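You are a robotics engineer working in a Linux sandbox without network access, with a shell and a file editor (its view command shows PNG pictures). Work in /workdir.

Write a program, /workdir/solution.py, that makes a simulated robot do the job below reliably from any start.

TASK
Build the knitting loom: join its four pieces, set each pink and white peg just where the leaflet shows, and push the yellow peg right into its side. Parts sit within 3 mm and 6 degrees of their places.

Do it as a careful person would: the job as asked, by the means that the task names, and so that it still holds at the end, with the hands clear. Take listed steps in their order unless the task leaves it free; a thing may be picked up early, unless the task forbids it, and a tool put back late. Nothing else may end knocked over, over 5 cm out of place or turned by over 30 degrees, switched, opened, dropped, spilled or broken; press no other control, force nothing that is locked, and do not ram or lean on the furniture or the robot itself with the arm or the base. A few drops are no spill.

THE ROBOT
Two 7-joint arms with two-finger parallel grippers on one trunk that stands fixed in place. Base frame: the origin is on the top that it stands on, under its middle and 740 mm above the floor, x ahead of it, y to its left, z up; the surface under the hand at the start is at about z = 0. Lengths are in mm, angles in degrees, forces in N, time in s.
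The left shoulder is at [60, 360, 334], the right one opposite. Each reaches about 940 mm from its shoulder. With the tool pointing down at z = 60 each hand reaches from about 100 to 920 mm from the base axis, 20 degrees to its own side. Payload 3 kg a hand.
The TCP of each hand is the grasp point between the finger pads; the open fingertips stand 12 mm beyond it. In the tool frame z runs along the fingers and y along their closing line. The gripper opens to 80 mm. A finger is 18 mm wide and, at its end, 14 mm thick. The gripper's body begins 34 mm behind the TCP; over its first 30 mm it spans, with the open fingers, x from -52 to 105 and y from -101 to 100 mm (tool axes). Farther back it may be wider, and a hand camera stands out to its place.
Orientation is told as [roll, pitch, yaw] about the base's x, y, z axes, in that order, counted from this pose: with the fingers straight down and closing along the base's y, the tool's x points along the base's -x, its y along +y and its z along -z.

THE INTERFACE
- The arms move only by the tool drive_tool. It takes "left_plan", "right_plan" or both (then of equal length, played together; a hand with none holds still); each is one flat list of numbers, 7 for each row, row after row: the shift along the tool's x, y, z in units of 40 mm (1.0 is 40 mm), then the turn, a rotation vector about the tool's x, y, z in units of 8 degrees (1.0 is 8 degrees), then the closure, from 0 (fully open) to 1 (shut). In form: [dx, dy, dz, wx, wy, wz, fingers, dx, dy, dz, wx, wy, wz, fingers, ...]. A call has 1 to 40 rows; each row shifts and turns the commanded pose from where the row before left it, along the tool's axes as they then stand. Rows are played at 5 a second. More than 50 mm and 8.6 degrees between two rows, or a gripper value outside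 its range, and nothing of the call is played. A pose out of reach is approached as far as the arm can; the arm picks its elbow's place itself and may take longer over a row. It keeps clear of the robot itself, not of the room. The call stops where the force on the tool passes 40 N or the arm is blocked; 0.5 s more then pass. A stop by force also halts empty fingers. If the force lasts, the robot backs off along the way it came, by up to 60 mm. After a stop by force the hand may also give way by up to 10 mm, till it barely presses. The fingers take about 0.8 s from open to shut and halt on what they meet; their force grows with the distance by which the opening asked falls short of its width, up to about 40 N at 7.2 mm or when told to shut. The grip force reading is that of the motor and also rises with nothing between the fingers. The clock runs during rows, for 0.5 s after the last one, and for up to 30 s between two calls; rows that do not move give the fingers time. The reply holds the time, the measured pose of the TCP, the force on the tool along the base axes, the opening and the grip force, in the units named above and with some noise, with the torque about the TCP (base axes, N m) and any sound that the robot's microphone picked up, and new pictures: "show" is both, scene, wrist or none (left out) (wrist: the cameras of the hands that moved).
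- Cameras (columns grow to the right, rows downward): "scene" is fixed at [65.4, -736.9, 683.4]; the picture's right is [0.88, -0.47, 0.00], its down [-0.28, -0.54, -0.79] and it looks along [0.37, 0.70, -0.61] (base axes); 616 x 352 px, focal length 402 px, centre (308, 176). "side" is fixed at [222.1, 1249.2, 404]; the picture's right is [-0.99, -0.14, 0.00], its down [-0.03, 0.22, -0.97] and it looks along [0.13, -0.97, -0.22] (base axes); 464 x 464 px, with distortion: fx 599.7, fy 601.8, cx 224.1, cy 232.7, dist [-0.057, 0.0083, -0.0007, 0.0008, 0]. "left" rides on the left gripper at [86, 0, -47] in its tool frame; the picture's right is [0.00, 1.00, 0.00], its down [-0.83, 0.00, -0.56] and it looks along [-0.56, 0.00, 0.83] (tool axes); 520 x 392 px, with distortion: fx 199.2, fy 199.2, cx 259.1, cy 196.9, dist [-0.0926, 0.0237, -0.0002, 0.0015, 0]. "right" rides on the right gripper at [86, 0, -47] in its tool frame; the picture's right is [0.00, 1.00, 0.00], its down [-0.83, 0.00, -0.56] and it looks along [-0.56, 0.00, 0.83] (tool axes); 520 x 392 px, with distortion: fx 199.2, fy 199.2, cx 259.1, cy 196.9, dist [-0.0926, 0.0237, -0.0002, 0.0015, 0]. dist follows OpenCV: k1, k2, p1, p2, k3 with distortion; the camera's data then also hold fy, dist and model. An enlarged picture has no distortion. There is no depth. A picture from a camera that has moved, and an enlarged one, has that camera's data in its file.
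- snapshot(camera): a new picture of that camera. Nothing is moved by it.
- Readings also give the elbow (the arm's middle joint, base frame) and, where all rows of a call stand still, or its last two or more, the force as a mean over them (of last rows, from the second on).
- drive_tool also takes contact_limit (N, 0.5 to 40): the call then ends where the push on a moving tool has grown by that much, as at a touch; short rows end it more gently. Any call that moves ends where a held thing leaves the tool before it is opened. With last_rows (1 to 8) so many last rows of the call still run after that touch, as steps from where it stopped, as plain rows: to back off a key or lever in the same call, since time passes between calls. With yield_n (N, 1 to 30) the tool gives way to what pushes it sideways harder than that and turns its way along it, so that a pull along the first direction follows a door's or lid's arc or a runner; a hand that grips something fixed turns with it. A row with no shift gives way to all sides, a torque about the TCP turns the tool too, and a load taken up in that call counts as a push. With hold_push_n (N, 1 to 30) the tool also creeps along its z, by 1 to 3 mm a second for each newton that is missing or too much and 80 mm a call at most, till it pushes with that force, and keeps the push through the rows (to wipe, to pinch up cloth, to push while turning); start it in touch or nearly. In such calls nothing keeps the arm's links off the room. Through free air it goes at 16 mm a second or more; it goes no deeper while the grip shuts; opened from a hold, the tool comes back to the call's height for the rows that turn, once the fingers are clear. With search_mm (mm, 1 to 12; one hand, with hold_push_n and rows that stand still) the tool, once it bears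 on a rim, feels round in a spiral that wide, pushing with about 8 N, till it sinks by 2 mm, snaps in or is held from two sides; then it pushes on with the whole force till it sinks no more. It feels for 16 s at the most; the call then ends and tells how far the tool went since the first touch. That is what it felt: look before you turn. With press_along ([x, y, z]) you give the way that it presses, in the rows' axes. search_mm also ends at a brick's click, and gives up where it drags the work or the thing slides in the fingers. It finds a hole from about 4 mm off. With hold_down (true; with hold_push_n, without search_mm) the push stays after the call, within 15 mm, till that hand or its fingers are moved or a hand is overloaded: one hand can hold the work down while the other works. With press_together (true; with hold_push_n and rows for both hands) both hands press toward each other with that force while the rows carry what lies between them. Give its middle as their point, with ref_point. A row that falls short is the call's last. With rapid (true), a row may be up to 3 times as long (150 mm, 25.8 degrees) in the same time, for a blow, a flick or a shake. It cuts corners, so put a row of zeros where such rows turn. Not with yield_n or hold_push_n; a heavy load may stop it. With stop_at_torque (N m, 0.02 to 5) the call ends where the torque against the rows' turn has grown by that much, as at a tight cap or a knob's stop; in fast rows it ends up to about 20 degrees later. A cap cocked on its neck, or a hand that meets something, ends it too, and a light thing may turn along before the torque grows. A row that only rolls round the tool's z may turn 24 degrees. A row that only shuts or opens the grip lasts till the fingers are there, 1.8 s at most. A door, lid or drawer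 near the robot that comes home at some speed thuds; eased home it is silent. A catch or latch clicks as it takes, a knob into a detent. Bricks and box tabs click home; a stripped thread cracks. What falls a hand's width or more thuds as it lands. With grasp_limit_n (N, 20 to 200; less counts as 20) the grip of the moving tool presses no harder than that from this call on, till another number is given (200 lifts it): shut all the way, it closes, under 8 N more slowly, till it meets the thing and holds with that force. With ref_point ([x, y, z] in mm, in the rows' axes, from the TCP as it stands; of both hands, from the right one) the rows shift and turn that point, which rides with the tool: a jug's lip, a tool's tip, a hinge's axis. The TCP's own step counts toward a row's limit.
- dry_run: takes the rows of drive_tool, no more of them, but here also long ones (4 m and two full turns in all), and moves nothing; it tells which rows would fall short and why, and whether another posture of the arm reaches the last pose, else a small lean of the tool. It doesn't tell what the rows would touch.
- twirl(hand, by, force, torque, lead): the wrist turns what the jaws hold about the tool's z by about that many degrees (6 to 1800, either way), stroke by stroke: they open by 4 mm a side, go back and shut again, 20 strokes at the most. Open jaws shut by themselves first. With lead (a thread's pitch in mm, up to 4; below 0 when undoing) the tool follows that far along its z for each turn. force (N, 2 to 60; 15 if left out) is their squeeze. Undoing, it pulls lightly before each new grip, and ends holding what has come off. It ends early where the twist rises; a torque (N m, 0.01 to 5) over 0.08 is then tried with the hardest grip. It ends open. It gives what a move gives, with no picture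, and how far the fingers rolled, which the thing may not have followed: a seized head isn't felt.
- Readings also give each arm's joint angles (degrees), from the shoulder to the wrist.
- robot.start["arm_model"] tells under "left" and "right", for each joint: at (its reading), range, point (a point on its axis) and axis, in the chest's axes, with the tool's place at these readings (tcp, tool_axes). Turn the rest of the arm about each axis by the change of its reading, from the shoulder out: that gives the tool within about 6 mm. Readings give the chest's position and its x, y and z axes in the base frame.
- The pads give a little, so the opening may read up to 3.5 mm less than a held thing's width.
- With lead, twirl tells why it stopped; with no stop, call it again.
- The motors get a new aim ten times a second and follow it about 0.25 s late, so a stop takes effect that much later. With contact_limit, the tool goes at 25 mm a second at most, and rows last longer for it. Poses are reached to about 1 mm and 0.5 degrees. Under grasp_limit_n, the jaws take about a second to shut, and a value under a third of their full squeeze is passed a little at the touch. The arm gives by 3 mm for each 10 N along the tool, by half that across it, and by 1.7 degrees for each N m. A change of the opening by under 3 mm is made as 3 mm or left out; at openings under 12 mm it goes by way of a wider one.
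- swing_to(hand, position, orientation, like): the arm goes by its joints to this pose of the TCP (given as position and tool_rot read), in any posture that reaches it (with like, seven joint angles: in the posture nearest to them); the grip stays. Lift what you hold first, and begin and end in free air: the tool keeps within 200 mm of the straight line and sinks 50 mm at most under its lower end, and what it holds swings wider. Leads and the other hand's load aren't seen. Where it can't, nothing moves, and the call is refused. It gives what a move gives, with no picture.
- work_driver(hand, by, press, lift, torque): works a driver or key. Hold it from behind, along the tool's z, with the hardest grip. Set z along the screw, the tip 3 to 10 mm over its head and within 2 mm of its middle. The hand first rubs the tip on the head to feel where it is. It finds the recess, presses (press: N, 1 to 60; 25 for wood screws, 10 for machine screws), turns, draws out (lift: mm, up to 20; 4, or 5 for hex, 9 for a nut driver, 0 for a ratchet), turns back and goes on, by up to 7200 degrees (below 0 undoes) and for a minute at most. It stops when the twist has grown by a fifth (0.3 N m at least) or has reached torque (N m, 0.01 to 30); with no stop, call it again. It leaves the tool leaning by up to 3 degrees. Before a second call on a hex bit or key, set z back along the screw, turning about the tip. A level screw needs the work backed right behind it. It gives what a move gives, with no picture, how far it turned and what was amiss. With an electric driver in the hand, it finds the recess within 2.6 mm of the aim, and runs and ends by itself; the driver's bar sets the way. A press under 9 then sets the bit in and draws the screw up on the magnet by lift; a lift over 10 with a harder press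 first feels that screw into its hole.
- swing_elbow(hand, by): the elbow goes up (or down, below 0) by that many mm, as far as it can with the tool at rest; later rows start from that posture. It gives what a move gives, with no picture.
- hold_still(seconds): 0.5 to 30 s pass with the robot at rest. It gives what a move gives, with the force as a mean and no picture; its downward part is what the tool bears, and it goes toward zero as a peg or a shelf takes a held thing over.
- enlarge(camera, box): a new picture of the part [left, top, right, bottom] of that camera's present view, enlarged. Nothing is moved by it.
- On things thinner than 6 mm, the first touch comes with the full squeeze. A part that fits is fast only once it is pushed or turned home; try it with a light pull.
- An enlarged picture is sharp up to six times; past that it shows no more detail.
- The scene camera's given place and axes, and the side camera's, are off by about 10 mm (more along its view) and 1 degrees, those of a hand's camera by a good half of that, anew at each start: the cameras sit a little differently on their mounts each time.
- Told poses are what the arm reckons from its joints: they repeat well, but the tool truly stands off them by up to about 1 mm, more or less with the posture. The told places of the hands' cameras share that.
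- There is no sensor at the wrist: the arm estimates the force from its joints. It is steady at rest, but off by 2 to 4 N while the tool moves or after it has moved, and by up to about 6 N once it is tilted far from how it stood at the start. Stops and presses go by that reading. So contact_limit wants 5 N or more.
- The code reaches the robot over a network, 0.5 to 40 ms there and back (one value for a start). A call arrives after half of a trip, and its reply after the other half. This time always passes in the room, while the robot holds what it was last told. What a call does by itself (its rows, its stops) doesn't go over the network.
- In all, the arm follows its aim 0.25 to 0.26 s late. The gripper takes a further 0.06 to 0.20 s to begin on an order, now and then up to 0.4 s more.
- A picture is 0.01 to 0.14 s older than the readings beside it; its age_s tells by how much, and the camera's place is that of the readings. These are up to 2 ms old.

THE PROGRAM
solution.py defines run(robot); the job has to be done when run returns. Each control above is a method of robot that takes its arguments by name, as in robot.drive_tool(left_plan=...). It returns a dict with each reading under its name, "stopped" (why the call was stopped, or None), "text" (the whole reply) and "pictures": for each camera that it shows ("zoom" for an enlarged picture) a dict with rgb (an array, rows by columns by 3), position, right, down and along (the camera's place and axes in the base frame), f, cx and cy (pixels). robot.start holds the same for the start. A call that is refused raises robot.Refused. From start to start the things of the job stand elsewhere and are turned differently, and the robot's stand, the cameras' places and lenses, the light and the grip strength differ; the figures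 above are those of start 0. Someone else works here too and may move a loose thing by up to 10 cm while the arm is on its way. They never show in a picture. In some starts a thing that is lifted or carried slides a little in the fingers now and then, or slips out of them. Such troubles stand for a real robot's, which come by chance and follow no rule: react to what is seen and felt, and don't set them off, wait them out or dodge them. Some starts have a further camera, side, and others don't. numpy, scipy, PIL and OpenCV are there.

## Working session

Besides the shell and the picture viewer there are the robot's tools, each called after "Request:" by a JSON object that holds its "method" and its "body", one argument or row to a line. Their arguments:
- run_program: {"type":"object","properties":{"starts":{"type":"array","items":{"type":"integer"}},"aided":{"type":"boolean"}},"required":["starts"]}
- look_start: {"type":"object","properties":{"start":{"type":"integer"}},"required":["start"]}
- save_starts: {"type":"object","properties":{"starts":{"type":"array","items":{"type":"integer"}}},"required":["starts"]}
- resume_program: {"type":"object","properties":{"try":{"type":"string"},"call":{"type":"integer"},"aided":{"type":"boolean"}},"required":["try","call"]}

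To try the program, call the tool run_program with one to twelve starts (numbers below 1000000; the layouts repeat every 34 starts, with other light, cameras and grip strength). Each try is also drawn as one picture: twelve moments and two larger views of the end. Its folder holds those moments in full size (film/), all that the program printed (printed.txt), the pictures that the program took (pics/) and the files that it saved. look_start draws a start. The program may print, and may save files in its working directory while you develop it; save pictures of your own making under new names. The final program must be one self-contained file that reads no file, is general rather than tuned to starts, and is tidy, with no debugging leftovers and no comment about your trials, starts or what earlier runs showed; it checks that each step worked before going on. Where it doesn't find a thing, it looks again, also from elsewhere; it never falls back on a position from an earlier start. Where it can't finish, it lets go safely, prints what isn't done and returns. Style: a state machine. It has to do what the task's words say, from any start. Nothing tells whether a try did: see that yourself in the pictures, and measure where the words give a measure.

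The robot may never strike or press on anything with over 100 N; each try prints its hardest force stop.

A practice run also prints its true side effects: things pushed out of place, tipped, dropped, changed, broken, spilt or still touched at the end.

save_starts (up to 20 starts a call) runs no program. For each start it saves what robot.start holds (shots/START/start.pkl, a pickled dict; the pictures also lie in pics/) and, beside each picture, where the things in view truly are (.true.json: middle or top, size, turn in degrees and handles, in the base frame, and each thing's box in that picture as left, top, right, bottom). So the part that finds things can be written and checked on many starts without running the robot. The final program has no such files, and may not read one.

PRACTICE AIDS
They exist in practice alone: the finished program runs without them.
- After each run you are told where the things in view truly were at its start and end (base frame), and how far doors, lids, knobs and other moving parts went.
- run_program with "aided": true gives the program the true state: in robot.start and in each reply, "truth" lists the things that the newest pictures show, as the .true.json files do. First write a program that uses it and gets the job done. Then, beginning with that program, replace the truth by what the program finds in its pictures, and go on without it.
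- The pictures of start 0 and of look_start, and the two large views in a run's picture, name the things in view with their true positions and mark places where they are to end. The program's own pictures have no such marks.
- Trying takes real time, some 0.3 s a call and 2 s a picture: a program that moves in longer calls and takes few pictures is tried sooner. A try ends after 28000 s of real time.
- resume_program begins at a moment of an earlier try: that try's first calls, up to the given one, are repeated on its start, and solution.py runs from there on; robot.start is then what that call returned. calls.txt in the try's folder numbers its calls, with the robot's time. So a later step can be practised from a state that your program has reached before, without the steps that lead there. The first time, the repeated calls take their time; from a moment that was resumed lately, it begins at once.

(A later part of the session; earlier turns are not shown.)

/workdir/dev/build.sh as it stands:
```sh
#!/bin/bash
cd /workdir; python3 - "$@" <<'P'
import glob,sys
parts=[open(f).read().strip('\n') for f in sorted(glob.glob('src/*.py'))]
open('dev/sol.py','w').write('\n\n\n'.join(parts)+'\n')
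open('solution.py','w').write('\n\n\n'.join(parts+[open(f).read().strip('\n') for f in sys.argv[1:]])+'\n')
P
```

```bash
cd /workdir; cat src/00_head.py src/10_shapes.py
```

```text
"""Builds the knitting loom with two arms.  Lengths are in mm, angles in degrees, forces in N.

The hand cameras map the table and are calibrated on the fingers and the pieces.  A state machine then
lays the purple bar on a free spot, lowers the two bends and the teal bar onto their dovetails, sets the
pink and the white pegs and pushes the yellow peg in.  Every step is aimed and checked by camera.
"""
import itertools
import math
from dataclasses import dataclass, field
from functools import cached_property

import cv2
import numpy as np
from scipy.optimize import least_squares
from scipy.spatial.transform import Rotation


# ---------------------------------------------------------------- poses (4 x 4 matrices)

def frame(x=0.0, y=0.0, z=0.0, yaw=0.0, pitch=0.0, roll=0.0):
    cy, sy, cp, sp, cr, sr = (f(math.radians(a)) for a in (yaw, pitch, roll) for f in (math.cos, math.sin))
    return np.array([[cy * cp, cy * sp * sr - sy * cr, cy * sp * cr + sy * sr, x],
                     [sy * cp, sy * sp * sr + cy * cr, sy * sp * cr - cy * sr, y],
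                     [-sp, cp * sr, cp * cr, z],
                     [0.0, 0.0, 0.0, 1.0]])


FINGERS_DOWN = frame(pitch=180)


def tool_frame(x, y, z, yaw, lean=0.0):
    """A tool pose; a positive lean about the closing line raises the camera's side."""
    return frame(x, y, z, yaw, lean) @ FINGERS_DOWN


def twist(six):
    """The pose made of a shift and a rotation vector."""
    pose = np.eye(4)
    pose[:3, :3] = cv2.Rodrigues(np.radians(np.asarray(six[3:], float)))[0]
    pose[:3, 3] = six[:3]
    return pose


def untwist(pose):
    return np.r_[pose[:3, 3], Rotation.from_matrix(pose[:3, :3]).as_rotvec(degrees=True)]


def inv(pose):
    back = np.eye(4)
    back[:3, :3] = pose[:3, :3].T
    back[:3, 3] = -pose[:3, :3].T @ pose[:3, 3]
    return back


def carry(pose, points):
    return np.asarray(points, float) @ pose[:3, :3].T + pose[:3, 3]


def shifted(pose, by):
    moved = pose.copy()
    moved[:3, 3] += by
    return moved


def raised(pose, by):
    return shifted(pose, (0, 0, by))


def heading(vector):
    return math.degrees(math.atan2(vector[1], vector[0]))


def yaw_of(pose):
    return heading(pose[:2, 0])


def wrap(angle):
    return (angle + 180) % 360 - 180


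def norm(vector):
    return float(np.linalg.norm(vector))


def angle_between(a, b):
    return math.degrees(math.atan2(norm(np.cross(a, b)), np.dot(a, b)))


def apart(a, b):
    """The horizontal distance between two poses."""
    return norm(a[:2, 3] - b[:2, 3])


def levelled(pose, z=0.0):
    return frame(pose[0, 3], pose[1, 3], z, yaw_of(pose))


def box_corners(box):
    return np.array(list(itertools.product(*box)), float)


def box_distance(points, boxes):
    """Signed distances (points by boxes) to boxes given as ((x0, x1), (y0, y1), (z0, z1))."""
    boxes = np.asarray(boxes, float)
    beyond = np.abs(points[:, None] - boxes.mean(2)) - (boxes[:, :, 1] - boxes[:, :, 0]) / 2
    return np.sqrt((np.maximum(beyond, 0) ** 2).sum(2)) + np.minimum(beyond.max(2), 0)


def ramp(value, zero, one):
    return np.clip((value - zero) / (one - zero), 0, 1)
# ---------------------------------------------------------------- the parts

HEIGHT = 22.0
PEG_LENGTH = 52.5
PEG_TIP = 14.0
RACK_FLOOR = 10.0


@dataclass
class Contour:
    """Points on the edges that a camera sees, in the shape's own frame."""
    points: np.ndarray
    tangents: np.ndarray
    outward: np.ndarray
    kinds: np.ndarray

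    SKYLINE, CREASE, HOLE = range(3)

    def select(self, keep):
        return Contour(self.points[keep], self.tangents[keep], self.outward[keep], self.kinds[keep])


class Prism:
    """A flat part: outlines (the part lies to their left) drawn up from z = 0, with chamfered holes."""
    CELL = 0.25
    REACH = 140

    def __init__(self, outlines, holes=(), height=HEIGHT):
        self.outlines = [np.array(outline, float) for outline in outlines]
        self.holes = np.array(holes, float).reshape(-1, 2)
        self.height = height
        corners = np.vstack(self.outlines)
        self.box = (*zip(corners.min(0), corners.max(0)), (0, height))
        self.middle = np.mean(self.box, 1)
        self.bounds = np.vstack([np.c_[corners, np.full(len(corners), z)] for z in (0, height)])
        self.rim, self.along = self._walk_round()
        self.mask = np.zeros((int(2 * self.REACH / self.CELL),) * 2, np.uint8)
        cv2.fillPoly(self.mask, [np.int32(np.round((o + self.REACH) / self.CELL)) for o in self.outlines], 1)
        self.mask = cv2.erode(self.mask, np.ones((3, 3)))
        grid = np.mgrid[-self.REACH:self.REACH:7, -self.REACH:self.REACH:7].reshape(2, -1).T
        self.face = grid[self.covers(grid)].astype(float)
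        plan = np.vstack([self.face, self.rim[::2]])
        self.balls = np.vstack([np.c_[plan, np.full(len(plan), height), np.zeros(len(plan))],
                                np.c_[self.rim[::2], np.tile([height / 2, 0], (len(self.rim[::2]), 1))]])

    def _walk_round(self):
        points, tangents = [], []
        for outline in self.outlines:
            for a, b in zip(outline, np.roll(outline, -1, 0)):
                length = norm(b - a)
                steps = [length / 2] if length < 4 else np.linspace(1.2, length - 1.2, round(length / 2.2))
                points += [a + (b - a) * s / length for s in steps]
                tangents += [(b - a) / length] * len(steps)
        return np.array(points), np.array(tangents)

    def covers(self, points):
        cells = np.clip(np.round((points[..., :2] + self.REACH) / self.CELL).astype(int), 0, len(self.mask) - 1)
        return self.mask[cells[..., 1], cells[..., 0]] > 0

    def hides(self, points, eye):
        """Which points lie behind this part as seen from the eye."""
        levels = np.linspace(0.5, self.height, 8)
        share = (levels - points[:, 2:]) / np.maximum(eye[2] - points[:, 2:], 1e-6)
        crossings = points[:, None] + share[..., None] * (eye - points)[:, None]
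        return (self.covers(crossings) & (share > 0.004) & (share < 1)).any(1)

    def contour(self, eye):
        count = len(self.rim)
        tangents = np.c_[self.along, np.zeros(count)]
        outward = np.cross(tangents, [0, 0, 1])
        top, foot = (np.c_[self.rim, np.full(count, z)] for z in (self.height, 0))
        facing = ((eye - top) * outward).sum(1) / np.linalg.norm(eye - top, axis=1)
        wall = facing > 0.06
        sharp = wall | (facing < 0.005)
        seen = wall & ~self.hides(foot, eye)
        points = [top[sharp], foot[seen]]
        directions = [tangents[sharp], tangents[seen]]
        kinds = [np.where(wall[sharp], Contour.CREASE, Contour.SKYLINE), np.full(seen.sum(), Contour.SKYLINE)]
        for hole in self.holes:
            bore = bore_contour(np.r_[hole, self.height], eye)
            points.append(bore.points)
            directions.append(bore.tangents)
            kinds.append(bore.kinds)
        directions = np.vstack(directions)
        return Contour(np.vstack(points), directions, np.cross(directions, [0, 0, 1]), np.concatenate(kinds))


def bore_contour(mouth, eye, count=20):
    """The lower edge of the chamfer of an upright hole, as far as the rim leaves it in sight."""
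    turn = np.arange(count) * 2 * np.pi / count
    radial = np.c_[np.cos(turn), np.sin(turn), np.zeros(count)]
    points = mouth + 4.1 * radial - [0, 0, 1]
    sight = eye - points
    seen = (sight * radial).sum(1) < 1.05 * sight[:, 2]
    return Contour(points, np.cross(radial, [0, 0, 1]), -radial, np.full(count, Contour.HOLE)).select(seen)


class Turned:
    """A round part along z, tip at the origin, made of convex sections given as (z, radius) lists."""

    def __init__(self, sections):
        turn = np.arange(48) * 2 * np.pi / 48
        self.sections = [np.vstack([np.c_[r * np.cos(turn), r * np.sin(turn), np.full(48, z)] for z, r in section])
                         for section in sections]
        self.profile = np.array([ring for section in sections for ring in section], float)
        widest, length = self.profile[:, 1].max(), self.profile[:, 0].max()
        self.box = ((-widest, widest), (-widest, widest), (0, length))
        self.middle = np.mean(self.box, 1)
        self.bounds = np.vstack(self.sections)[::4]
        self.balls = np.array([[0, 0, z, r] for z, r in
                               [(4, 4.5), (9, 4.5), (16, 6.3), (23, 6.3), (30, 6.3), (37, 6.3), (length - 6.5, 7.8)]])

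    def radius(self, z):
        return np.interp(z, self.profile[:, 0] + np.arange(len(self.profile)) * 1e-6, self.profile[:, 1], 0, 0)

    def hides(self, points, eye):
        sight = eye - points
        share = np.clip(-(points[:, :2] * sight[:, :2]).sum(1) / ((sight[:, :2] ** 2).sum(1) + 1e-9), 0, 1)
        length = np.linalg.norm(sight, axis=1, keepdims=True)
        near = points[:, None] + (share[:, None] + np.linspace(-12, 12, 9) / length)[..., None] * sight[:, None]
        radius = self.radius(near[..., 2])
        return ((radius > 0) & (np.hypot(near[..., 0], near[..., 1]) < radius + 0.6)).any(1) & (share > 0)

    def contour(self, eye):
        ahead = (self.middle - eye) / norm(self.middle - eye)
        across = np.cross(ahead, [0.01, 0.007, 1])
        across /= norm(across)
        axes = np.c_[across, np.cross(ahead, across)]

        def flatten(points):
            return np.float32(1000 * ((points - eye) @ axes) / ((points - eye) @ ahead)[:, None])

        hulls = [section[cv2.convexHull(flatten(section), returnPoints=False)[:, 0]] for section in self.sections]
        outlines = [flatten(hull) for hull in hulls]
        points, tangents, outward = [], [], []
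        for index, hull in enumerate(hulls):
            loop = np.vstack([hull, hull[:1]])
            run = np.r_[0, np.cumsum(np.linalg.norm(np.diff(loop, axis=0) @ axes, axis=1))]
            marks = np.arange(0.3, run[-1], 0.8)
            here = np.column_stack([np.interp(marks, run, loop[:, k]) for k in range(3)])
            along = np.diff(loop, axis=0)[np.searchsorted(run, marks, side="right") - 1]
            along /= np.linalg.norm(along, axis=1, keepdims=True)
            out = np.cross(along, ahead)
            out *= np.sign((out * (here - hull.mean(0))).sum(1))[:, None]
            free = np.all([outside(flatten(here), other) > 2 for k, other in enumerate(outlines) if k != index], axis=0)
            points.append(here[free])
            tangents.append(along[free])
            outward.append(out[free])
        points = np.vstack(points)
        return Contour(points, np.vstack(tangents), np.vstack(outward), np.full(len(points), Contour.SKYLINE))


def outside(points, hull):
    """How far points lie outside a convex polygon that runs anticlockwise."""
    normals = (np.roll(hull, -1, 0) - hull)[:, ::-1] * [1, -1]
    normals = normals / (np.linalg.norm(normals, axis=1, keepdims=True) + 1e-9)
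    return (points @ normals.T - (hull * normals).sum(1)).max(1)


def arc(radius, first, last, count, x=0.0):
    return [(x + radius * math.cos(a), radius * math.sin(a)) for a in np.radians(np.linspace(first, last, count))]


def bar_outline():
    end = [(56.9, -15), (56.9, -4.95), (66.9, -7.9), (66.9, 7.9), (56.9, 4.95), (56.9, 15)]
    return end + [(-x, -y) for x, y in end]


def bend_outline():
    def socket(y):
        return [(0.2, y + 5.35), (10.3, y + 8.4), (10.3, y - 8.4), (0.2, y - 5.35)]
    return arc(64.9, -89.82, 89.82, 61) + socket(50) + arc(35.1, 89.67, -89.67, 37) + socket(-50)


def rectangle(length, width):
    return [(length / 2, -width / 2), (length / 2, width / 2), (-length / 2, width / 2), (-length / 2, -width / 2)]


BAR = Prism([bar_outline()], [(-38, 0), (0, 0), (38, 0)])
BEND = Prism([bend_outline()], arc(50, -67.5, 67.5, 4))
RACK = Prism([rectangle(169.6, 79.5)], height=24.0)
CRADLE = Prism([rectangle(46, 46)], height=21.0)
RACK_HOLES = list(itertools.product((-66, -22, 22, 66), (-22, 22)))
PEG = Turned([[(0, 3.1), (0.9, 4), (PEG_TIP, 4)],
              [(PEG_TIP, 6), (44, 6)],
              [(44, 6), (47, 7.3), (50, 6.9), (PEG_LENGTH, 3.9)]])

# The loom's frame is in its middle, on the table, with the purple bar at -y and its side hole facing -y.
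# As on the leaflet, the pegs alternate all the way round, with a white one in the middle of the purple bar.
SEATS = {"purple": frame(y=-50), "east": frame(x=57), "teal": frame(y=50), "west": frame(x=-57, yaw=180)}
HOLES = np.array([(-38, -50), (0, -50), (38, -50)] + arc(50, -67.5, 67.5, 4, 57)
                 + [(38, 50), (0, 50), (-38, 50)] + arc(50, 112.5, 247.5, 4, -57))
HOLE_COLOURS = ["pink", "white"] * 7
SIDE_HOLE = np.array([19.0, -15.0, 11.0])
RING = Prism([arc(64.9, -90, 90, 61, 57) + arc(64.9, 90, 270, 61, -57),
              arc(35.1, 90, -90, 37, 57) + arc(35.1, 270, 90, 37, -57)], HOLES)


@dataclass(eq=False)
class Thing:
    shape: object
    colour: str
    pose: np.ndarray
    fixed: bool = False

    @property
    def place(self):
        return carry(self.pose, self.shape.middle)

    @property
    def upright(self):
        return self.pose[2, 2] > 0.9

    def balls(self, pose=None):
        """Balls (x, y, z, radius) that stand for the thing in checks for clearance."""
        return np.c_[carry(self.pose if pose is None else pose, self.shape.balls[:, :3]), self.shape.balls[:, 3]]
```

```bash
cd /workdir; cat src/20_vision.py
```

```text
# ---------------------------------------------------------------- the hand and its camera

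MOUNT = np.array([[0, -0.8268, -0.5625, 85.8], [1, 0, 0, 0], [0, -0.5625, 0.8268, -47.1], [0, 0, 0, 1]])
OPEN = 80.0
BODY_BOXES = [((-18, 18), (-101, 101), (-48, -34)),
              ((-24, 24), (-104, 104), (-100, -46)),
              ((-53, -28), (-14, 14), (-77, -45)),
              ((72, 100), (-14, 14), (-70, -47)),
              ((86, 110), (-14, 14), (-84, -58)),
              ((24, 80), (-8, 8), (-106, -66)),
              ((-48, 48), (-82, 82), (-150, -100))]


def finger_boxes(width):
    """Boxes in the tool's frame: for each finger its tip, its slanting middle and its root."""
    boxes = []
    for inner, outer, thick, heights in ((0, 14.5, 9, (-7, 12)), (7, 20, 10, (-14, -7)), (10, 26, 10.5, (-34, -14))):
        boxes += [((-thick, thick), sorted((side * (width / 2 + inner), side * (width / 2 + outer))), heights)
                  for side in (-1, 1)]
    return boxes


def hand_boxes(width):
    return finger_boxes(width) + BODY_BOXES

# Each colour is a product of tests on a pixel's tints (see View.tints), counted from the table's.
COLOURS = {
    "teal": lambda r, b, light: (ramp(-r, 0.1, 0.3), ramp(b + 0.25 * r, 0.1, 0)),
    "purple": lambda r, b, light: (ramp(b, 0.04, 0.16), ramp(r, 0.08, 0.24), ramp(b - 0.45 * r, -0.08, 0)),
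    "pink": lambda r, b, light: (ramp(r, 0.28, 0.55), ramp(b - 0.3 * r, -0.42, -0.3), ramp(b - 0.45 * r, 0, -0.08)),
    "yellow": lambda r, b, light: (ramp(-b - 1.5 * r, 0.05, 0.3), ramp(-b, 0.4, 0.7), ramp(r, 0.05, 0.15)),
    "wood": lambda r, b, light: (ramp(r - b - 0.2 * np.clip(light, -0.8, 0), 0.4, 0.53), ramp(-b, 0.14, 0.22),
                                 ramp(-b - 1.5 * r, 0.25, 0.1)),
    "white": lambda r, b, light: (ramp(r - b + 0.4 * np.clip(light, 0, 0.3), 0.06, 0.22),
                                  ramp(r - b - 0.2 * np.clip(light, -0.8, 0), 0.53, 0.4),
                                  ramp(np.abs(r + b), 0.2, 0.12), ramp(light, -1.0, -0.7)),
    "table": lambda r, b, light: (ramp(r - b, 0.16, 0.1), ramp(np.hypot(r, b), 0.17, 0.11), ramp(light, -1.1, -0.9)),
    "black": lambda r, b, light: (ramp(light, 0.1, -0.9),),
}


class Camera:
    """What is learnt about a hand's camera: its error on the mount and how it renders the table."""

    def __init__(self):
        self.error = np.eye(4)
        self.table = np.zeros(3)


class View:
    """One enlarged, and so undistorted, picture of a hand's camera."""

    def __init__(self, picture, camera, width, robot_balls=()):
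        self.camera = camera
        self.width = width
        self.robot_balls = np.reshape(robot_balls, (-1, 4))
        self.rgb = np.asarray(picture["rgb"])
        self.focal = float(picture["f"])
        self.centre = np.array([picture["cx"], picture["cy"]], float) - 0.5
        self.size = np.array(self.rgb.shape[1::-1])
        u, _, v = np.linalg.svd(np.c_[picture["right"], picture["down"], picture["along"]])
        self.told = np.eye(4)
        self.told[:3, :3], self.told[:3, 3] = u @ v, picture["position"]
        self.tool = self.told @ inv(MOUNT)
        self.maps = {}

    @property
    def pose(self):
        return self.told @ self.camera.error

    @property
    def eye(self):
        return self.pose[:3, 3]

    @property
    def matrix(self):
        lens = np.array([[self.focal, 0, self.centre[0]], [0, self.focal, self.centre[1]], [0, 0, 1]])
        return lens @ inv(self.pose)[:3]

    def project(self, points, pose=None):
        seen = carry(inv(self.pose if pose is None else pose), points)
        return seen[..., :2] / np.maximum(seen[..., 2:], 1) * self.focal + self.centre

    def contains(self, pixels, margin=1.0):
        return ((pixels >= margin) & (pixels <= self.size - 1 - margin)).all(-1)

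    def scale(self, point):
        """Pixels per mm at a point."""
        return self.focal / max(carry(inv(self.pose), point)[2], 20)

    def fill(self, mask, points, value):
        """Paints the convex outline of some points into a mask."""
        cv2.fillConvexPoly(mask, cv2.convexHull(np.int32(np.round(self.project(points)))), value)

    @cached_property
    def clear(self):
        """1 where the picture shows the room, 0 where the robot is in the way."""
        step = 4
        pixels = np.mgrid[:self.size[0]:step, :self.size[1]:step].T + step / 2
        rays = np.dstack([(pixels - self.centre) / self.focal, np.ones(pixels.shape[:2])]) @ self.pose[:3, :3].T
        rays /= np.linalg.norm(rays, axis=2, keepdims=True)
        middles, radii = self.robot_balls[:, :3] - self.eye, self.robot_balls[:, 3]
        blocked = (rays @ middles.T > np.sqrt(np.maximum((middles ** 2).sum(1) - radii ** 2, 1))).any(2)
        mask = cv2.resize(np.uint8(~blocked), tuple(map(int, self.size)), interpolation=cv2.INTER_NEAREST)
        for box in np.array(finger_boxes(self.width) + BODY_BOXES[:2], float) + [-1.2, 1.2]:
            self.fill(mask, carry(self.tool, box_corners(box)), 0)
        return np.float32(mask)

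    def shows(self, points):
        pixels = self.project(points)
        return self.contains(pixels, 3) & (self.sample(self.clear, pixels) > 0.5)

    @cached_property
    def smooth(self):
        return cv2.GaussianBlur(np.float32(self.rgb), (0, 0), 0.8)

    @property
    def tints(self):
        """Logarithms of red over green, blue over green, and green."""
        red, green, blue = cv2.split(np.log(self.smooth + 4))
        return np.dstack([red - green, blue - green, green])

    def likeness(self, colour):
        """For each pixel, from 0 to 1, how well it matches a colour."""
        if colour not in self.maps:
            tints = cv2.split(np.float32(self.tints - self.camera.table))
            self.maps[colour] = np.float32(math.prod(COLOURS[colour](*tints)))
        return self.maps[colour]

    def sample(self, image, pixels):
        if not len(pixels):
            return np.zeros(pixels.shape[:-1] + image.shape[2:], np.float32)
        grid = np.float32(pixels).reshape(len(pixels), -1, 2)
        values = cv2.remap(image, grid, None, cv2.INTER_LINEAR, borderMode=cv2.BORDER_REPLICATE)
        return values.reshape(pixels.shape[:-1] + image.shape[2:])

    def share(self, colour, points):
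        """How much of the colour is seen at these points; None if most of them are out of sight."""
        seen = self.shows(points)
        if seen.mean() < 0.5:
            return None
        return float(self.sample(self.likeness(colour), self.project(points[seen])).mean())


# ---------------------------------------------------------------- fitting shapes to pictures

@dataclass
class Matches:
    """Edge points of a shape, the pixels where they were found, and the edges' normals in the picture."""
    view: View
    points: np.ndarray
    pixels: np.ndarray
    normals: np.ndarray
    sought: int

    def misses(self, pose, camera_pose=None):
        return ((self.view.project(carry(pose, self.points), camera_pose) - self.pixels) * self.normals).sum(1)


def peak_offsets(strength, offsets):
    """For each row the place of its highest value, between the samples, and that value."""
    rows = np.arange(len(strength))
    best = np.clip(strength.argmax(1), 1, len(offsets) - 2)
    before, peak, after = (strength[rows, best + k] for k in (-1, 0, 1))
    nudge = np.clip((before - after) / np.minimum(2 * (before - 2 * peak + after), -1e-9), -1, 1)
    return offsets[best] + nudge * (offsets[1] - offsets[0]), np.where((peak >= before) & (peak >= after), peak, 0)


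def in_sight(view, points, others):
    seen = view.shows(points)
    for other in others:
        back = inv(other.pose)
        seen[seen] = ~other.shape.hides(carry(back, points[seen]), carry(back, view.eye))
    return seen


def visible_contour(view, shape, pose, others=()):
    contour = shape.contour(carry(inv(pose), view.eye))
    return contour.select(in_sight(view, carry(pose, contour.points), others))


def match_edges(view, contour, pose, colours, reach):
    """Looks for a contour's edges within `reach` pixels: from afar by colour, close by by contrast."""
    coarse = reach > 3
    if coarse:
        contour = contour.select(contour.kinds != Contour.CREASE)
    if not len(contour.points):
        return Matches(view, contour.points, np.zeros((0, 2)), np.zeros((0, 2)), 0)
    pixels = view.project(carry(pose, contour.points))
    along, outward = (view.project(carry(pose, contour.points + 0.1 * d)) - pixels
                      for d in (contour.tangents, contour.outward))
    normals = along[:, ::-1] * [1, -1] / (np.linalg.norm(along, axis=1, keepdims=True) + 1e-9)
    normals *= np.sign((normals * outward).sum(1))[:, None]

    step, side = (0.5, 4) if coarse else (0.25, 4)
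    count = math.ceil(reach / step)
    offsets = np.arange(-count, count + 1) * step
    line = pixels[:, None] + (np.arange(-count - side, count + side + 1) * step)[:, None] * normals[:, None]
    own = sum(view.sample(view.likeness(colour), line) for colour in colours)
    rgb = view.sample(view.smooth, line)
    inner, outer = slice(0, -2 * side), slice(2 * side, None)
    change = rgb[:, inner] - rgb[:, outer]
    darker = change.mean(2) / (rgb[:, inner].mean(2) + 10)
    is_hole = (contour.kinds == Contour.HOLE)[:, None]
    if coarse:
        strength = np.where(is_hole, 1.2 * darker * own[:, inner], own[:, inner] - own[:, outer])
        found, peak = peak_offsets(strength * (1 - 0.4 * (offsets / reach) ** 2), offsets)
        good = peak > 0.22
    else:
        strength = np.linalg.norm(change, axis=2) + np.linalg.norm(change - change.mean(2, keepdims=True), axis=2)
        strength[is_hole & (darker < 0)] = 0
        found, peak = peak_offsets(strength * (1 - 0.15 * (offsets / reach) ** 2), offsets)
        good = (peak > 9) & (own[:, :side + 1].max(1) > 0.3)
    return Matches(view, contour.points[good], (pixels + found[:, None] * normals)[good], normals[good], len(good))


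@dataclass
class Fit:
    pose: np.ndarray
    quality: float
    matches: list = field(default_factory=list)


def solve_pose(matches, pose, guess, pivot, slack, tolerance):
    """Gauss-Newton on the edge misses, held to the guess by `slack` (mm and degrees about the pivot)."""
    for _ in range(4):
        offset = untwist(inv(guess @ pivot) @ pose @ pivot)
        normal, pull = np.diag(1 / np.square(slack)), -offset / np.square(slack)
        nudges = [pose @ pivot @ twist(0.05 * axis) @ inv(pivot) for axis in np.eye(6)]
        for match in matches:
            if len(match.points):
                misses = match.misses(pose)
                slopes = np.column_stack([(match.misses(nudge) - misses) / 0.05 for nudge in nudges])
                weights = min(1, 40 / len(misses)) / (tolerance ** 2 + misses ** 2 * (1 + (misses / tolerance) ** 2 / 9))
                normal = normal + slopes.T @ (slopes * weights[:, None])
                pull = pull - slopes.T @ (misses * weights)
        pose = pose @ pivot @ twist(np.linalg.solve(normal, pull)) @ inv(pivot)
    return pose


def fit_shape(shape, colours, guess, views, slack, reach, others=(), axes=np.eye(4)):
    """Fits a shape that is within `reach` mm of the guess and perhaps behind some others.

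    The slack counts along the given axes.  The quality is the share of the shape's edges that agree.
    """
    middle = carry(guess, shape.middle)
    pivot = inv(guess) @ shifted(axes, middle - axes[:3, 3])
    views = [view for view in views if view.shows(carry(guess, shape.bounds)).mean() > 0.1]
    pose, matches = guess, []
    if views:
        scales = np.array([view.scale(middle) for view in views])
        spans = [reach] * (2 if reach > 9 else 1)
        while spans[-1] * scales.max() > 5:
            spans.append(spans[-1] * 0.6)
        for reaches in [np.maximum(span * scales, 3.5) for span in spans] + [[2.5] * len(views), [1.8] * len(views)]:
            matches = [match_edges(view, visible_contour(view, shape, pose, others), pose, colours, pixels)
                       for view, pixels in zip(views, reaches)]
            pose = solve_pose(matches, pose, guess, pivot, np.asarray(slack, float), max(0.35, max(reaches) / 6))
    agreeing = sum((np.abs(match.misses(pose)) < 0.9).sum() for match in matches)
    return Fit(pose, agreeing / max(sum(match.sought for match in matches), 25), matches)
```

```bash
cd /workdir; cat src/30_finding.py
```

```text
# ---------------------------------------------------------------- finding things

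ON_TABLE = (6, 6, 0.7, 0.4, 0.4, 8)
WORK_AREA = ((10, 690), (-1020, 640))
LYING_HEIGHTS = {"pink": 6.4, "white": 6.4, "yellow": 15.7}


class Plan:
    """Pictures laid over one another on level planes.  Maps are indexed [y, x]."""

    def __init__(self, views, area, cell=2.0):
        self.views = views
        self.cell = cell
        self.origin = np.array(area, float)[:, 0]
        self.size = tuple(int(span / cell) for span in np.ptp(area, axis=1))

    def lay(self, view, image, z):
        plane = [[self.cell, 0, self.origin[0]], [0, self.cell, self.origin[1]], [0, 0, z], [0, 0, 1]]
        return cv2.warpPerspective(image, view.matrix @ plane, self.size, flags=cv2.WARP_INVERSE_MAP | cv2.INTER_LINEAR)

    def evidence(self, colour, heights):
        """How much of a colour the pictures show at these heights over each cell."""
        shown, weight = (sum(self.lay(view, image(view), z) for view in self.views for z in heights)
                         for image in (lambda view: view.likeness(colour) * view.clear, lambda view: view.clear))
        return shown / np.maximum(weight, 0.6 * len(heights))

    def places(self, rows, columns):
        return self.origin + self.cell * np.c_[columns, rows]

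    def spot(self, evidence, outline, yaws, least, count, band=(3, 8)):
        """Poses at which an outline is filled with evidence and a band round it isn't, the best first."""
        half = math.ceil((np.linalg.norm(outline, axis=1).max() + band[1]) / self.cell)
        scores = []
        for yaw in yaws:
            inside = np.zeros((2 * half + 1,) * 2, np.uint8)
            corners = np.array(outline) @ frame(yaw=yaw)[:2, :2].T / self.cell + half
            cv2.fillPoly(inside, [np.int32(np.round(corners * 16))], 1, shift=4)
            away = cv2.distanceTransform(1 - inside, cv2.DIST_L2, 5) * self.cell
            ring = (away >= band[0]) & (away <= band[1])
            kernel = np.float32(inside / inside.sum() - ring / ring.sum())
            scores.append(cv2.filter2D(evidence, -1, kernel, borderType=cv2.BORDER_CONSTANT))
        best, places = np.max(scores, 0), []
        while len(places) < count and best.max() > least:
            row, column = map(int, np.unravel_index(best.argmax(), best.shape))
            yaw = yaws[np.argmax([score[row, column] for score in scores])]
            places.append(frame(*self.places(row, column)[0], 0, yaw))
            cv2.circle(best, (column, row), max(4, half // 3), 0, -1)
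        return places


def fit_each(thing, views, reach):
    """Fits a thing in each of the views that show enough of it."""
    fits = [fit_shape(thing.shape, [thing.colour], thing.pose, [view], (6, 6, 3, 0.8, 0.8, 5), reach) for view in views]
    return [fit for fit in fits if sum(match.sought for match in fit.matches) > 80]


def find_flat(plan, shape, colour, count):
    """Up to `count` pieces or racks of one shape and colour."""
    yaws = np.arange(0, 360 if shape is BEND else 180, 7.5)
    outline = shape.outlines[0] - shape.middle[:2]
    found = []
    for place in plan.spot(plan.evidence(colour, [shape.height * 0.7]), outline, yaws, 0.4, count + 3):
        if all(norm(place[:2, 3] - thing.place[:2]) > 28 for _, thing in found):
            fit = fit_shape(shape, [colour], place @ frame(*-shape.middle[:2]), plan.views, ON_TABLE, 14)
            thing = Thing(shape, colour, levelled(fit.pose))
            qualities = [fit.quality for fit in fit_each(thing, plan.views, 14)]
            if qualities and np.mean(qualities) > 0.55:
                found.append((np.mean(qualities), thing))
    return [thing for _, thing in sorted(found, key=lambda item: -item[0])[:count]]


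def find_flats(plan):
    kinds = [(BAR, "purple", 1), (BAR, "teal", 1), (BEND, "teal", 2), (RACK, "wood", 2)]
    return [thing for shape, colour, count in kinds for thing in find_flat(plan, shape, colour, count)]


def lying_pose(place, colour):
    """A peg that lies with its middle at this place and its head toward the place's x."""
    return raised(place, LYING_HEIGHTS[colour]) @ frame(pitch=90) @ frame(z=-PEG_LENGTH / 2)


def covered(place, things):
    """Whether a rack or a piece lies at this place."""
    return any(thing.shape in (RACK, BAR, BEND) and thing.shape.covers(carry(inv(thing.pose), place[:3, 3]))
               for thing in things)


def peg_colouring(views, colour, pose, others):
    """How much of its colour is seen along a peg, to its left and to its right: a row for each point in sight."""
    axis = carry(pose, np.outer([20, 28, 35, 41, 45, 48, 50], [0, 0, 1]))
    rows = []
    for view in views:
        across = np.cross(pose[:3, 2], axis[-1] - view.eye)
        points = axis[in_sight(view, axis, others)][:, None] + np.outer([0, -11, 11], across / norm(across))
        rows.append(view.sample(view.likeness(colour), view.project(points)))
    return np.vstack(rows)


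def peg_score(fit, shades):
    """From 0 to 1: how well a peg's edges fit, and how clearly its colour stands out on both sides."""
    return (fit.quality + shades[:, 0].mean() - shades[:, 1:].mean(0).max()) / 2 if len(shades) > 2 else 0.0


def find_pegs(plan, colour, things):
    """The pegs of one colour, standing or lying, that aren't among the things; the surest first."""
    lying = plan.spot(plan.evidence(colour, [LYING_HEIGHTS[colour]]), rectangle(46, 8), np.arange(0, 180, 10), 0.3, 8)
    guesses = [(lying_pose(place @ frame(yaw=turn), colour), 6)
               for place in lying if not covered(place, things) for turn in (0, 180)]
    if colour != "yellow":
        standing = plan.spot(plan.evidence(colour, [34, 42, 49]), arc(3.5, 0, 330, 12), [0], 0.16, 18, (6, 11))
        guesses += [(place, 6) for place in standing if not covered(place, things)]
        guesses += [(rack.pose @ frame(x, y, RACK_FLOOR), 3)
                    for rack in things if rack.shape is RACK for x, y in RACK_HOLES]
    candidates = []
    for guess, reach in guesses:
        near = [thing for thing in things if apart(thing.pose, guess) < (90 if thing.shape is PEG else 200)]
        fit = fit_shape(PEG, [colour], guess, plan.views, ON_TABLE, reach, near)
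        shades = peg_colouring(plan.views, colour, fit.pose, near)
        candidates.append((peg_score(fit, shades), Thing(PEG, colour, fit.pose), len(shades), near))
    found = []
    for score, peg, shown, near in sorted(candidates, key=lambda candidate: -candidate[0]):
        if (score > 0.56 and all(norm(peg.place - other.place) > 12 for other in near + found)
                and len(peg_colouring(plan.views, colour, peg.pose, near + found)) > 0.45 * shown):
            peg.score = score
            found.append(peg)
    return found


def cradle_under(peg):
    return Thing(CRADLE, "wood", frame(*carry(peg.pose, [0, 0, 29])[:2], 0, heading(peg.pose[:3, 2])))


class Clutter:
    """Whatever else stands on the table, carved out of the space in which the pictures don't show the table."""
    CELL = 6.0
    LEAFLET_SLOPE = math.tan(math.radians(61))

    def __init__(self, views, things):
        plan = Plan(views, ((-60, 900), (-1200, 900)), self.CELL)
        bare, known = [], []
        for view in views:
            bare.append(cv2.erode(np.float32(view.likeness("table") > 0.5) * view.clear, np.ones((3, 3))))
            mask = np.zeros(view.clear.shape, np.uint8)
            for thing in things:
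                view.fill(mask, carry(thing.pose, thing.shape.bounds), 1)
            known.append(cv2.dilate(mask, np.ones((13, 13))))

        def count(masks, z):
            return sum(plan.lay(view, np.float32(mask), z) for view, mask in zip(views, masks))

        free = count(bare, 0) > 0.3
        self.outline = self._table_outline(plan, free)
        self.wall = self._far_edge()
        cells = plan.places(*np.indices(free.shape).reshape(2, -1))
        on_table = (outside(cells, self.outline) < -self.CELL).reshape(free.shape)
        unexplained = count([view.clear * (1 - mask) for view, mask in zip(views, known)], 0) > 0.5
        solid = cv2.morphologyEx(np.uint8(on_table & unexplained & ~free), cv2.MORPH_OPEN, np.ones((2, 2)))
        heights, rising = np.zeros(free.shape), solid > 0
        for z in range(15, 301, 15):
            heights[rising] = z
            rising &= count(bare, z) < 0.3
        self._slope_leaflets(solid, heights, (cells @ self.wall[:2] - self.wall[2]).reshape(free.shape))
        self.balls = self._stack(plan, heights)

    @staticmethod
    def _table_outline(plan, free):
        _, labels, stats, _ = cv2.connectedComponentsWithStats(cv2.morphologyEx(np.uint8(free), cv2.MORPH_OPEN,
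                                                                                np.ones((3, 3))))
        cells = plan.places(*np.nonzero(labels == 1 + stats[1:, cv2.CC_STAT_AREA].argmax()))
        return cv2.approxPolyDP(cv2.convexHull(np.float32(cells)), 6, True)[:, 0]

    def _far_edge(self):
        """The wall behind the table, as its normal and its distance from the origin."""
        normals = (np.roll(self.outline, -1, 0) - self.outline)[:, ::-1] * [1, -1]
        longest = np.argmax(normals[:, 0] * (normals[:, 0] > 2 * np.abs(normals[:, 1])))
        normal = normals[longest] / norm(normals[longest])
        return np.r_[normal, self.outline[longest] @ normal]

    def _slope_leaflets(self, solid, heights, depth):
        """A wide thing that reaches back to the wall is a leaflet, and leans back."""
        count, labels = cv2.connectedComponents(cv2.morphologyEx(solid, cv2.MORPH_CLOSE, np.ones((3, 3))))
        for label in range(1, count):
            part = labels == label
            if part.sum() * self.CELL ** 2 > 40000 and depth[part].max() > -60:
                heights[part] = np.minimum(self.LEAFLET_SLOPE * (depth[part] - depth[part].min() + self.CELL), 265)

    def _stack(self, plan, heights):
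        lowest_near = cv2.erode(heights, np.ones((3, 3)))
        rows, columns = np.nonzero(heights)
        balls = [(*place, z, self.CELL / 2) for place, row, column in zip(plan.places(rows, columns), rows, columns)
                 for z in np.arange(heights[row, column], lowest_near[row, column] - 1, -14)]
        return np.array(balls).reshape(-1, 4)


# ---------------------------------------------------------------- calibrating the cameras

PAD_CORNERS = np.array([(8.8, 9.7, 10.1), (11.85, 7.73, -6.2), (-6.3, 7.43, -6.47)])


def pad_contour(width):
    """The edges of the black finger pads, in the tool's frame."""
    tip, near, far = PAD_CORNERS + [0, width / 2, 0]
    inward = np.array([0, -5, 0])
    edges = [(tip + inward, tip), (tip, near), (near, far), (far, far + inward)]
    points = np.vstack([np.linspace(a, b, 10)[1:-1] for a, b in edges])
    tangents = np.repeat([(b - a) / norm(b - a) for a, b in edges], 8, axis=0)
    outward = np.repeat([(0, 0, 1), (0, 1, 0), (0, 1, 0), (-1, 0, 0)], 8, axis=0)
    both = [np.vstack([part, part * [1, -1, 1]]) for part in (points, tangents, outward)]
    return Contour(*both, np.full(64, Contour.SKYLINE))


def match_pads(view, reach):
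    contour = pad_contour(view.width)
    contour = contour.select(view.contains(view.project(carry(view.tool, contour.points)), 8))
    return match_edges(view, contour, view.tool, ["black"], reach)


def learn_table_colour(camera, views):
    grid = np.c_[np.mgrid[150:450:10, -700:400:10].reshape(2, -1).T, np.zeros(3300)]
    tints = [view.sample(view.tints, pixels[view.contains(pixels)]) for view in views for pixels in [view.project(grid)]]
    camera.table = np.median(np.vstack(tints), axis=0)


def find_pads(camera, views):
    """Tries out shifts of the camera on its mount until the pads are where they belong."""
    shifts = np.mgrid[-15:15.1:1.5, -15:15.1:1.5, -35:35.1:2.5].reshape(3, -1).T
    scores = np.zeros(len(shifts))
    for view in views:
        contour = pad_contour(view.width)
        for sign in (1, -1):
            points = carry(view.tool, (contour.points - 1.5 * sign * contour.outward)[::2])
            points = points[view.contains(view.project(points, view.told))]
            if len(points):
                pixels = view.project(points - (shifts @ view.told[:3, :3].T)[:, None], view.told)
                scores += sign * view.sample(view.likeness("black"), pixels).sum(1)
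    camera.error = frame(*shifts[scores.argmax()])


def adjust(cameras, pads, sightings):
    """Finds the cameras' errors and the things' places that agree best with all the matched edges."""
    def settle(values):
        for camera, six in zip(cameras, values[:6 * len(cameras)].reshape(-1, 6)):
            camera.error = twist(six)
        for (thing, _), (x, y, yaw) in zip(sightings, values[6 * len(cameras):].reshape(-1, 3)):
            thing.pose = frame(x, y, 0, yaw)

    def weighed(match, pose, spread):
        return match.misses(pose) / (match.view.scale(pose[:3, 3]) * spread * math.sqrt(len(match.points) / 4 + 1))

    def misses(values):
        settle(values)
        return np.concatenate([values[:6 * len(cameras)] / slack]
                              + [weighed(match, match.view.tool, 0.15) for match in pads]
                              + [weighed(match, thing.pose, 0.7) for thing, fits in sightings
                                 for fit in fits for match in fit.matches])

    tilt = 0.6 if sightings else 0.02
    slack = np.tile([6, 6, 15, tilt, tilt, 0.6], len(cameras))
    start = [untwist(camera.error) for camera in cameras]
    start += [[*thing.pose[:2, 3], yaw_of(thing.pose)] for thing, _ in sightings]
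    settle(least_squares(misses, np.concatenate(start), loss="soft_l1", f_scale=0.5, max_nfev=15).x)


def calibrate_on_fingers(views):
    cameras = list({id(view.camera): view.camera for view in views}.values())
    for camera in cameras:
        own = [view for view in views if view.camera is camera]
        learn_table_colour(camera, own)
        find_pads(camera, own)
    for reach in (8, 5, 2.5):
        adjust(cameras, [match_pads(view, reach) for view in views], [])


def calibrate_on_things(views, things):
    cameras = list({id(view.camera): view.camera for view in views}.values())
    pads = [match_pads(view, 2.5) for view in views]
    for reach in (14, 4):
        adjust(cameras, pads, [(thing, fit_each(thing, views, reach)) for thing in things])
```

```bash
cd /workdir; cat dev/dbg.py dev/data.py dev/explib.py dev/t_find.py dev/t_clut.py tr.py; cat runs/010_start4/calls.txt | head -20; ls runs/010_start4
```

```text
import sys; sys.path.insert(0,'/workdir/dev')
from sol import *
import pickle,glob
np.set_printoptions(precision=2,suppress=True,linewidth=200)
def draw(view,fits,sc=1.5):
    im=cv2.resize(view.rgb[...,::-1],None,fx=sc,fy=sc,interpolation=cv2.INTER_CUBIC)
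    for shape,f in fits:
        c=shape.contour(carry(inv(f.pose),view.eye))
        for u in view.project(carry(f.pose,c.points)): cv2.circle(im,tuple(int(x) for x in np.clip(((u+.5)*sc-.5)*16,-1e6,1e6)),8,(0,0,255),-1,cv2.LINE_AA,4)
        for m in f.matches:
            if m.view is view:
                for u,e in zip(m.pixels,m.misses(f.pose)):
                    if abs(e)<.9: cv2.circle(im,tuple(int(x) for x in ((u+.5)*sc-.5)*16),10,(0,255,0),-1,cv2.LINE_AA,4)
    return im
def sheet(ims,nc,path='/workdir/pics/m.png'):
    H=max(i.shape[0] for i in ims);W=max(i.shape[1] for i in ims)
    M=np.zeros((H*((len(ims)+nc-1)//nc),W*nc,3),np.uint8)
    for k,i in enumerate(ims): M[k//nc*H:k//nc*H+i.shape[0],k%nc*W:k%nc*W+i.shape[1]]=i if i.ndim==3 else i[...,None]
    cv2.imwrite(path,M)
def arm_balls(rd,own):
    out=[]
    for h in('left','right'):
        y=360 if h=='left' else -360
        pts=[[60,y,0],[60,y,334],rd[h+'_elbow']]
        if h!=own:
            R=frame(0,0,0,*rd[h+'_tool_rot'][::-1])@FINGERS_DOWN; p=np.array(rd[h+'_position'])
            pts+=[p-260*R[:3,2],p-60*R[:3,2]]
        out.append([-25,y,0,108])
        pts=np.array(pts,float)
        for a,b in zip(pts,pts[1:]): out+=[[*q,85] for q in np.linspace(a,b,7)]
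    return out
def survey_views(s):
    from data import survey
    C={h:Camera() for h in('left','right')}; V=[View(p,C[h],80,arm_balls(rd,h)) for h,ps,rd in survey(s) for p in ps[1:]]
    for c in C.values(): learn_table_colour(c,[v for v in V if v.camera is c])
    return V,C
import pickle,glob,cv2,numpy as np,json,os
ST=[('right',a) for a in(-80,-45,-10,25,60)]+[('left',a) for a in(-45,-10,25,60)]
def pic(f):
    j=json.load(open(f[:-3]+'json')); j={k:(np.array(v) if isinstance(v,list) else v) for k,v in j.items()}
    j['rgb']=cv2.imread(f)[...,::-1].copy(); return j
def survey(s):
    d=f'/workdir/runs/010_start{s}'; fs=sorted(f for f in glob.glob(d+'/pics/*.png') if not os.path.basename(f).startswith('000'))
    return [(h,[pic(f) for f in fs[5*k:5*k+5]],pickle.load(open(f'{d}/sv_{h}{a}.pkl','rb'))[1]) for k,(h,a) in enumerate(ST)]
STARTS=[0,1,2,4,8,10,12,14,17,22,23,25]
import numpy as np, cv2, pickle, math
from scipy.spatial.transform import Rotation as Rot
R0=np.diag([-1.,1,-1])
def ori(r,p,y): return Rot.from_euler('xyz',[r,p,y],degrees=True).as_matrix()@R0
class Rig:
    def __init__(s,robot):
        s.r=robot; s.last=robot.start; s.g={'left':0.,'right':0.}; s.n=0; s.log={}
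    def pose(s,h): return np.array(s.last[h+'_position']),ori(*s.last[h+'_tool_rot'])
    def rows(s,h,way,step=40,turn=8):
        p,R=s.pose(h); out=[]
        for q,Q in way:
            q=np.array(q,float); w=Rot.from_matrix(R.T@Q).as_rotvec()
            n=max(1,math.ceil(np.linalg.norm(q-p)/step),math.ceil(np.degrees(np.linalg.norm(w))/turn))
            d=(q-p)/n; S=Rot.from_rotvec(w/n).as_matrix()
            for i in range(n):
                out.append([*(R.T@d/40),*(np.degrees(w/n)/8),s.g[h]]); R=R@S
            p=q
        return out
    def move(s,h,*way,step=40,turn=8,still=0,**kw):
        rows=s.rows(h,way,step,turn)+[[0]*6+[s.g[h]]]*still
        for i in range(0,len(rows),40):
            s.last=s.r.drive_tool(**{h+'_plan':[float(x) for r in rows[i:i+40] for x in r]},**kw)
            if s.last['stopped']: break
        s.say(h); return s.last
    def say(s,h,t=''):
        l=s.last; print(t,l['clock'],h,l[h+'_position'],l[h+'_tool_rot'],'F',l[h+'_wrist_force'],'w',l[h+'_gripper_width'],l[h+'_grasp_force'],'stop',l['stopped'],l.get('sound',''))
    def grip(s,h,w,**kw):
        s.g[h]=1-w/80
        s.last=s.r.drive_tool(**{h+'_plan':[0,0,0,0,0,0,s.g[h]]},**kw); s.say(h,'grip'); return s.last
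    def keep(s,name,pic):
        cv2.imwrite(name+'.png',pic['rgb'][:,:,::-1]); pickle.dump((pic,{k:v for k,v in s.last.items() if k!='pictures'}),open(name+'.pkl','wb')); return pic
    def snap(s,name,c): return s.keep(name,s.r.snapshot(camera=c)['pictures'][c])
    def zoom(s,name,c,box): return s.keep(name,s.r.enlarge(camera=c,box=[float(b) for b in box])['pictures']['zoom'])
    def look_at(s,h,pt,dist,R):
        al=R@np.array([-.5624,0,.8268]); cam=np.array(pt)-al*dist
        return cam-R@np.array([86,0,-47.]),R
def proj(pic,P):
    P=np.atleast_2d(P)-pic['position']; z=P@pic['along']; x=P@pic['right']/z; y=P@pic['down']/z
    if 'dist' in pic:
        k1,k2,p1,p2,k3=pic['dist']; r=x*x+y*y; k=1+k1*r+k2*r*r+k3*r**3
        x,y=x*k+2*p1*x*y+p2*(r+2*x*x),y*k+p1*(r+2*y*y)+2*p2*x*y
    return np.c_[pic['cx']+pic['f']*x,pic['cy']+pic.get('fy',pic['f'])*y]
from dbg import *
import time
sys.path.insert(0,'..'); from tr import truth
ims=[]
for s in map(int,sys.argv[2:]):
    V,C=survey_views(s); t=time.time(); cams=list(C.values())
    calibrate_on_fingers(V)
    P=Plan(V,WORK_AREA)
    things=find_flats(P); n0=len(things); calibrate_on_things(V,things); things=find_flats(P); print(n0,end=' '); T=truth(s)
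    err=lambda p:min(norm(np.array(t['centre'])-p.place) for t in T)
    print(s,' '.join(f"{err(th)if th.shape is not RACK else 0:.1f}/{np.mean([f.quality for f in fit_each(th,V,3)]):.2f}" for th in things))
    for c in('pink','white','yellow'):
        pg=find_pegs(P,c,things); things+=pg
        print('    ',c,len(pg),' '.join(f"{'L' if not p.upright else 'R' if p.pose[2,3]>5 else 'S'}{p.score:.2f}" for p in pg[5:]),end=' | ')
        for p in pg[6:9] if c=='white' else []:
            v=max(V,key=lambda v:v.shows(p.balls()[:,:3]).sum()); u=np.int32(v.project(p.place)*2)+100
            im=cv2.copyMakeBorder(draw(v,[(PEG,Fit(p.pose,0))],2),100,100,100,100,0)[u[1]-90:u[1]+90,u[0]-90:u[0]+90].copy()
            cv2.putText(im,f'{s} {p.score:.2f}',(3,14),0,.5,(0,255,255),1); ims.append(im)
    print('missed',[t['centre'] for t in T if min(norm(np.array(t['centre'])-p.place) for p in things)>3],round(time.time()-t,1))
    pickle.dump(([c.error for c in cams],[(th.colour,[BAR,BEND,RACK,PEG].index(th.shape),th.pose) for th in things]),open(f'cal{s}.pkl','wb'))
if ims: sheet(ims,9,f'/workdir/pics/m{sys.argv[1]}.png')
from dbg import *
import time
from data import STARTS
def world_map(things,cl,sc=.33):
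    im=np.zeros((int(960*sc),int(1900*sc),3),np.uint8); px=lambda p:np.int32(np.c_[(800-np.array(p)[:,1])*sc,(880-np.array(p)[:,0])*sc])
    cv2.fillPoly(im,[px(cl.outline)],(70,50,40))
    b=cl.balls[np.argsort(cl.balls[:,2])]; col=cv2.applyColorMap(np.uint8(np.clip(b[:,2]*.85,0,255))[:,None],cv2.COLORMAP_TURBO)[:,0]
    for u,c in zip(px(b),col): cv2.circle(im,tuple(u.tolist()),1,c.tolist(),-1)
    n=cl.wall[:2]; w=px([n*cl.wall[2]+k*np.array([-n[1],n[0]]) for k in(-1200,1200)]); cv2.line(im,tuple(w[0].tolist()),tuple(w[1].tolist()),(0,0,255))
    CC=dict(teal=(160,160,0),purple=(200,0,130),wood=(30,90,140),pink=(150,90,255),white=(255,255,255),yellow=(0,255,255))
    for t in sorted(things,key=lambda t:t.shape is PEG):
        if t.shape is PEG: cv2.fillConvexPoly(im,cv2.convexHull(px(carry(t.pose,PEG.bounds))),CC[t.colour])
        else: cv2.fillPoly(im,[px(carry(t.pose,np.c_[o,0*o[:,0]])) for o in t.shape.outlines],CC[t.colour])
    for y in(-360,360):
        for r in (70,270): cv2.circle(im,tuple(px([[60,y]])[0].tolist()),int(r*sc),(128,128,128),1)
    return im,px
if __name__=='__main__':
  ims=[]
  for s in STARTS:
    V,C=survey_views(s); E,S=pickle.load(open(f'cal{s}.pkl','rb'))
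    for c,e in zip(C.values(),E): c.error=e
    things=[Thing([BAR,BEND,RACK,PEG][k],c,p) for c,k,p in S]; things.append(cradle_under(things[-1]))
    t=time.time(); cl=Clutter(V,things); print(s,len(cl.balls),cl.wall,round(time.time()-t,1))
    pickle.dump(cl,open(f'clut{s}.pkl','wb'))
    im,_=world_map(things,cl); cv2.putText(im,str(s),(5,20),0,.7,(0,255,255),2); ims.append(im)
  sheet(ims,3)
import json,glob,pickle,numpy as np
def truth(i):
    th={}
    for f in glob.glob(f'/workdir/shots/{i}/pics/*.true.json'):
        for t in json.load(open(f))['things']:
            th[(t['name'],tuple(t.get('centre',t.get('top',[]))))]=t
    return list(th.values())
if __name__=='__main__':
  for i in range(34):
    d=pickle.load(open(f'shots/{i}/start.pkl','rb'))
    T=truth(i)
    pg=[t for t in T if t['name']=='loom peg']
    print(i,d['left_position'],d['right_position'],d['chest position'],list(d['pictures']),'pegs',len(pg),'lying',sum(t['tilt']>40 for t in pg),'rack',sum(t['centre'][2]>30 for t in pg))
    print('    ',[(t['name'][-4:],[int(x) for x in t['centre']],int(t['yaw']),t['tilt']) for t in T if t['name']!='loom peg'])
1 2.3 s drive_tool
2 3.2 s drive_tool
3 6.2 s swing_to
4 9.0 s swing_to
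5 9.1 s snapshot
6 9.1 s enlarge
7 9.1 s enlarge
8 9.2 s enlarge
9 9.2 s enlarge
10 11.0 s swing_to
11 11.0 s snapshot
12 11.1 s enlarge
13 11.1 s enlarge
14 11.1 s enlarge
15 11.2 s enlarge
16 13.0 s swing_to
17 13.0 s snapshot
18 13.1 s enlarge
19 13.1 s enlarge
20 13.1 s enlarge
calls.txt
film
film.png
pics
printed.txt
solution.py
sv_left-10.pkl
sv_left-45.pkl
sv_left25.pkl
sv_left60.pkl
sv_right-10.pkl
sv_right-45.pkl
sv_right-80.pkl
sv_right25.pkl
sv_right60.pkl
```

View /workdir/start0/pics/000_scene.png

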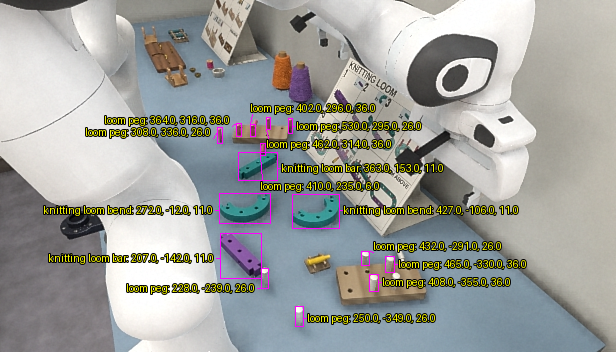

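```bash
cd /workdir; bash dev/build.sh; cd dev; python3 t_clut.py
```

```text
0 8360 [  1.  -0. 732.] 0.8
1 8271 [  1.  -0. 732.] 0.6
2 13530 [  1.  -0. 732.] 0.7
4 16182 [  1.    -0.   730.38] 0.7
8 13464 [  1.  -0. 732.] 0.7
10 16168 [  1.  -0. 732.] 0.6
12 13883 [  1.  -0. 732.] 0.6
14 15357 [  1.  -0. 732.] 0.7
17 8503 [  1.  -0. 732.] 0.6
22 7781 [  1.  -0. 678.] 0.6
23 14104 [  1.  -0. 678.] 0.6
25 15271 [  1.    -0.   729.38] 0.6
```

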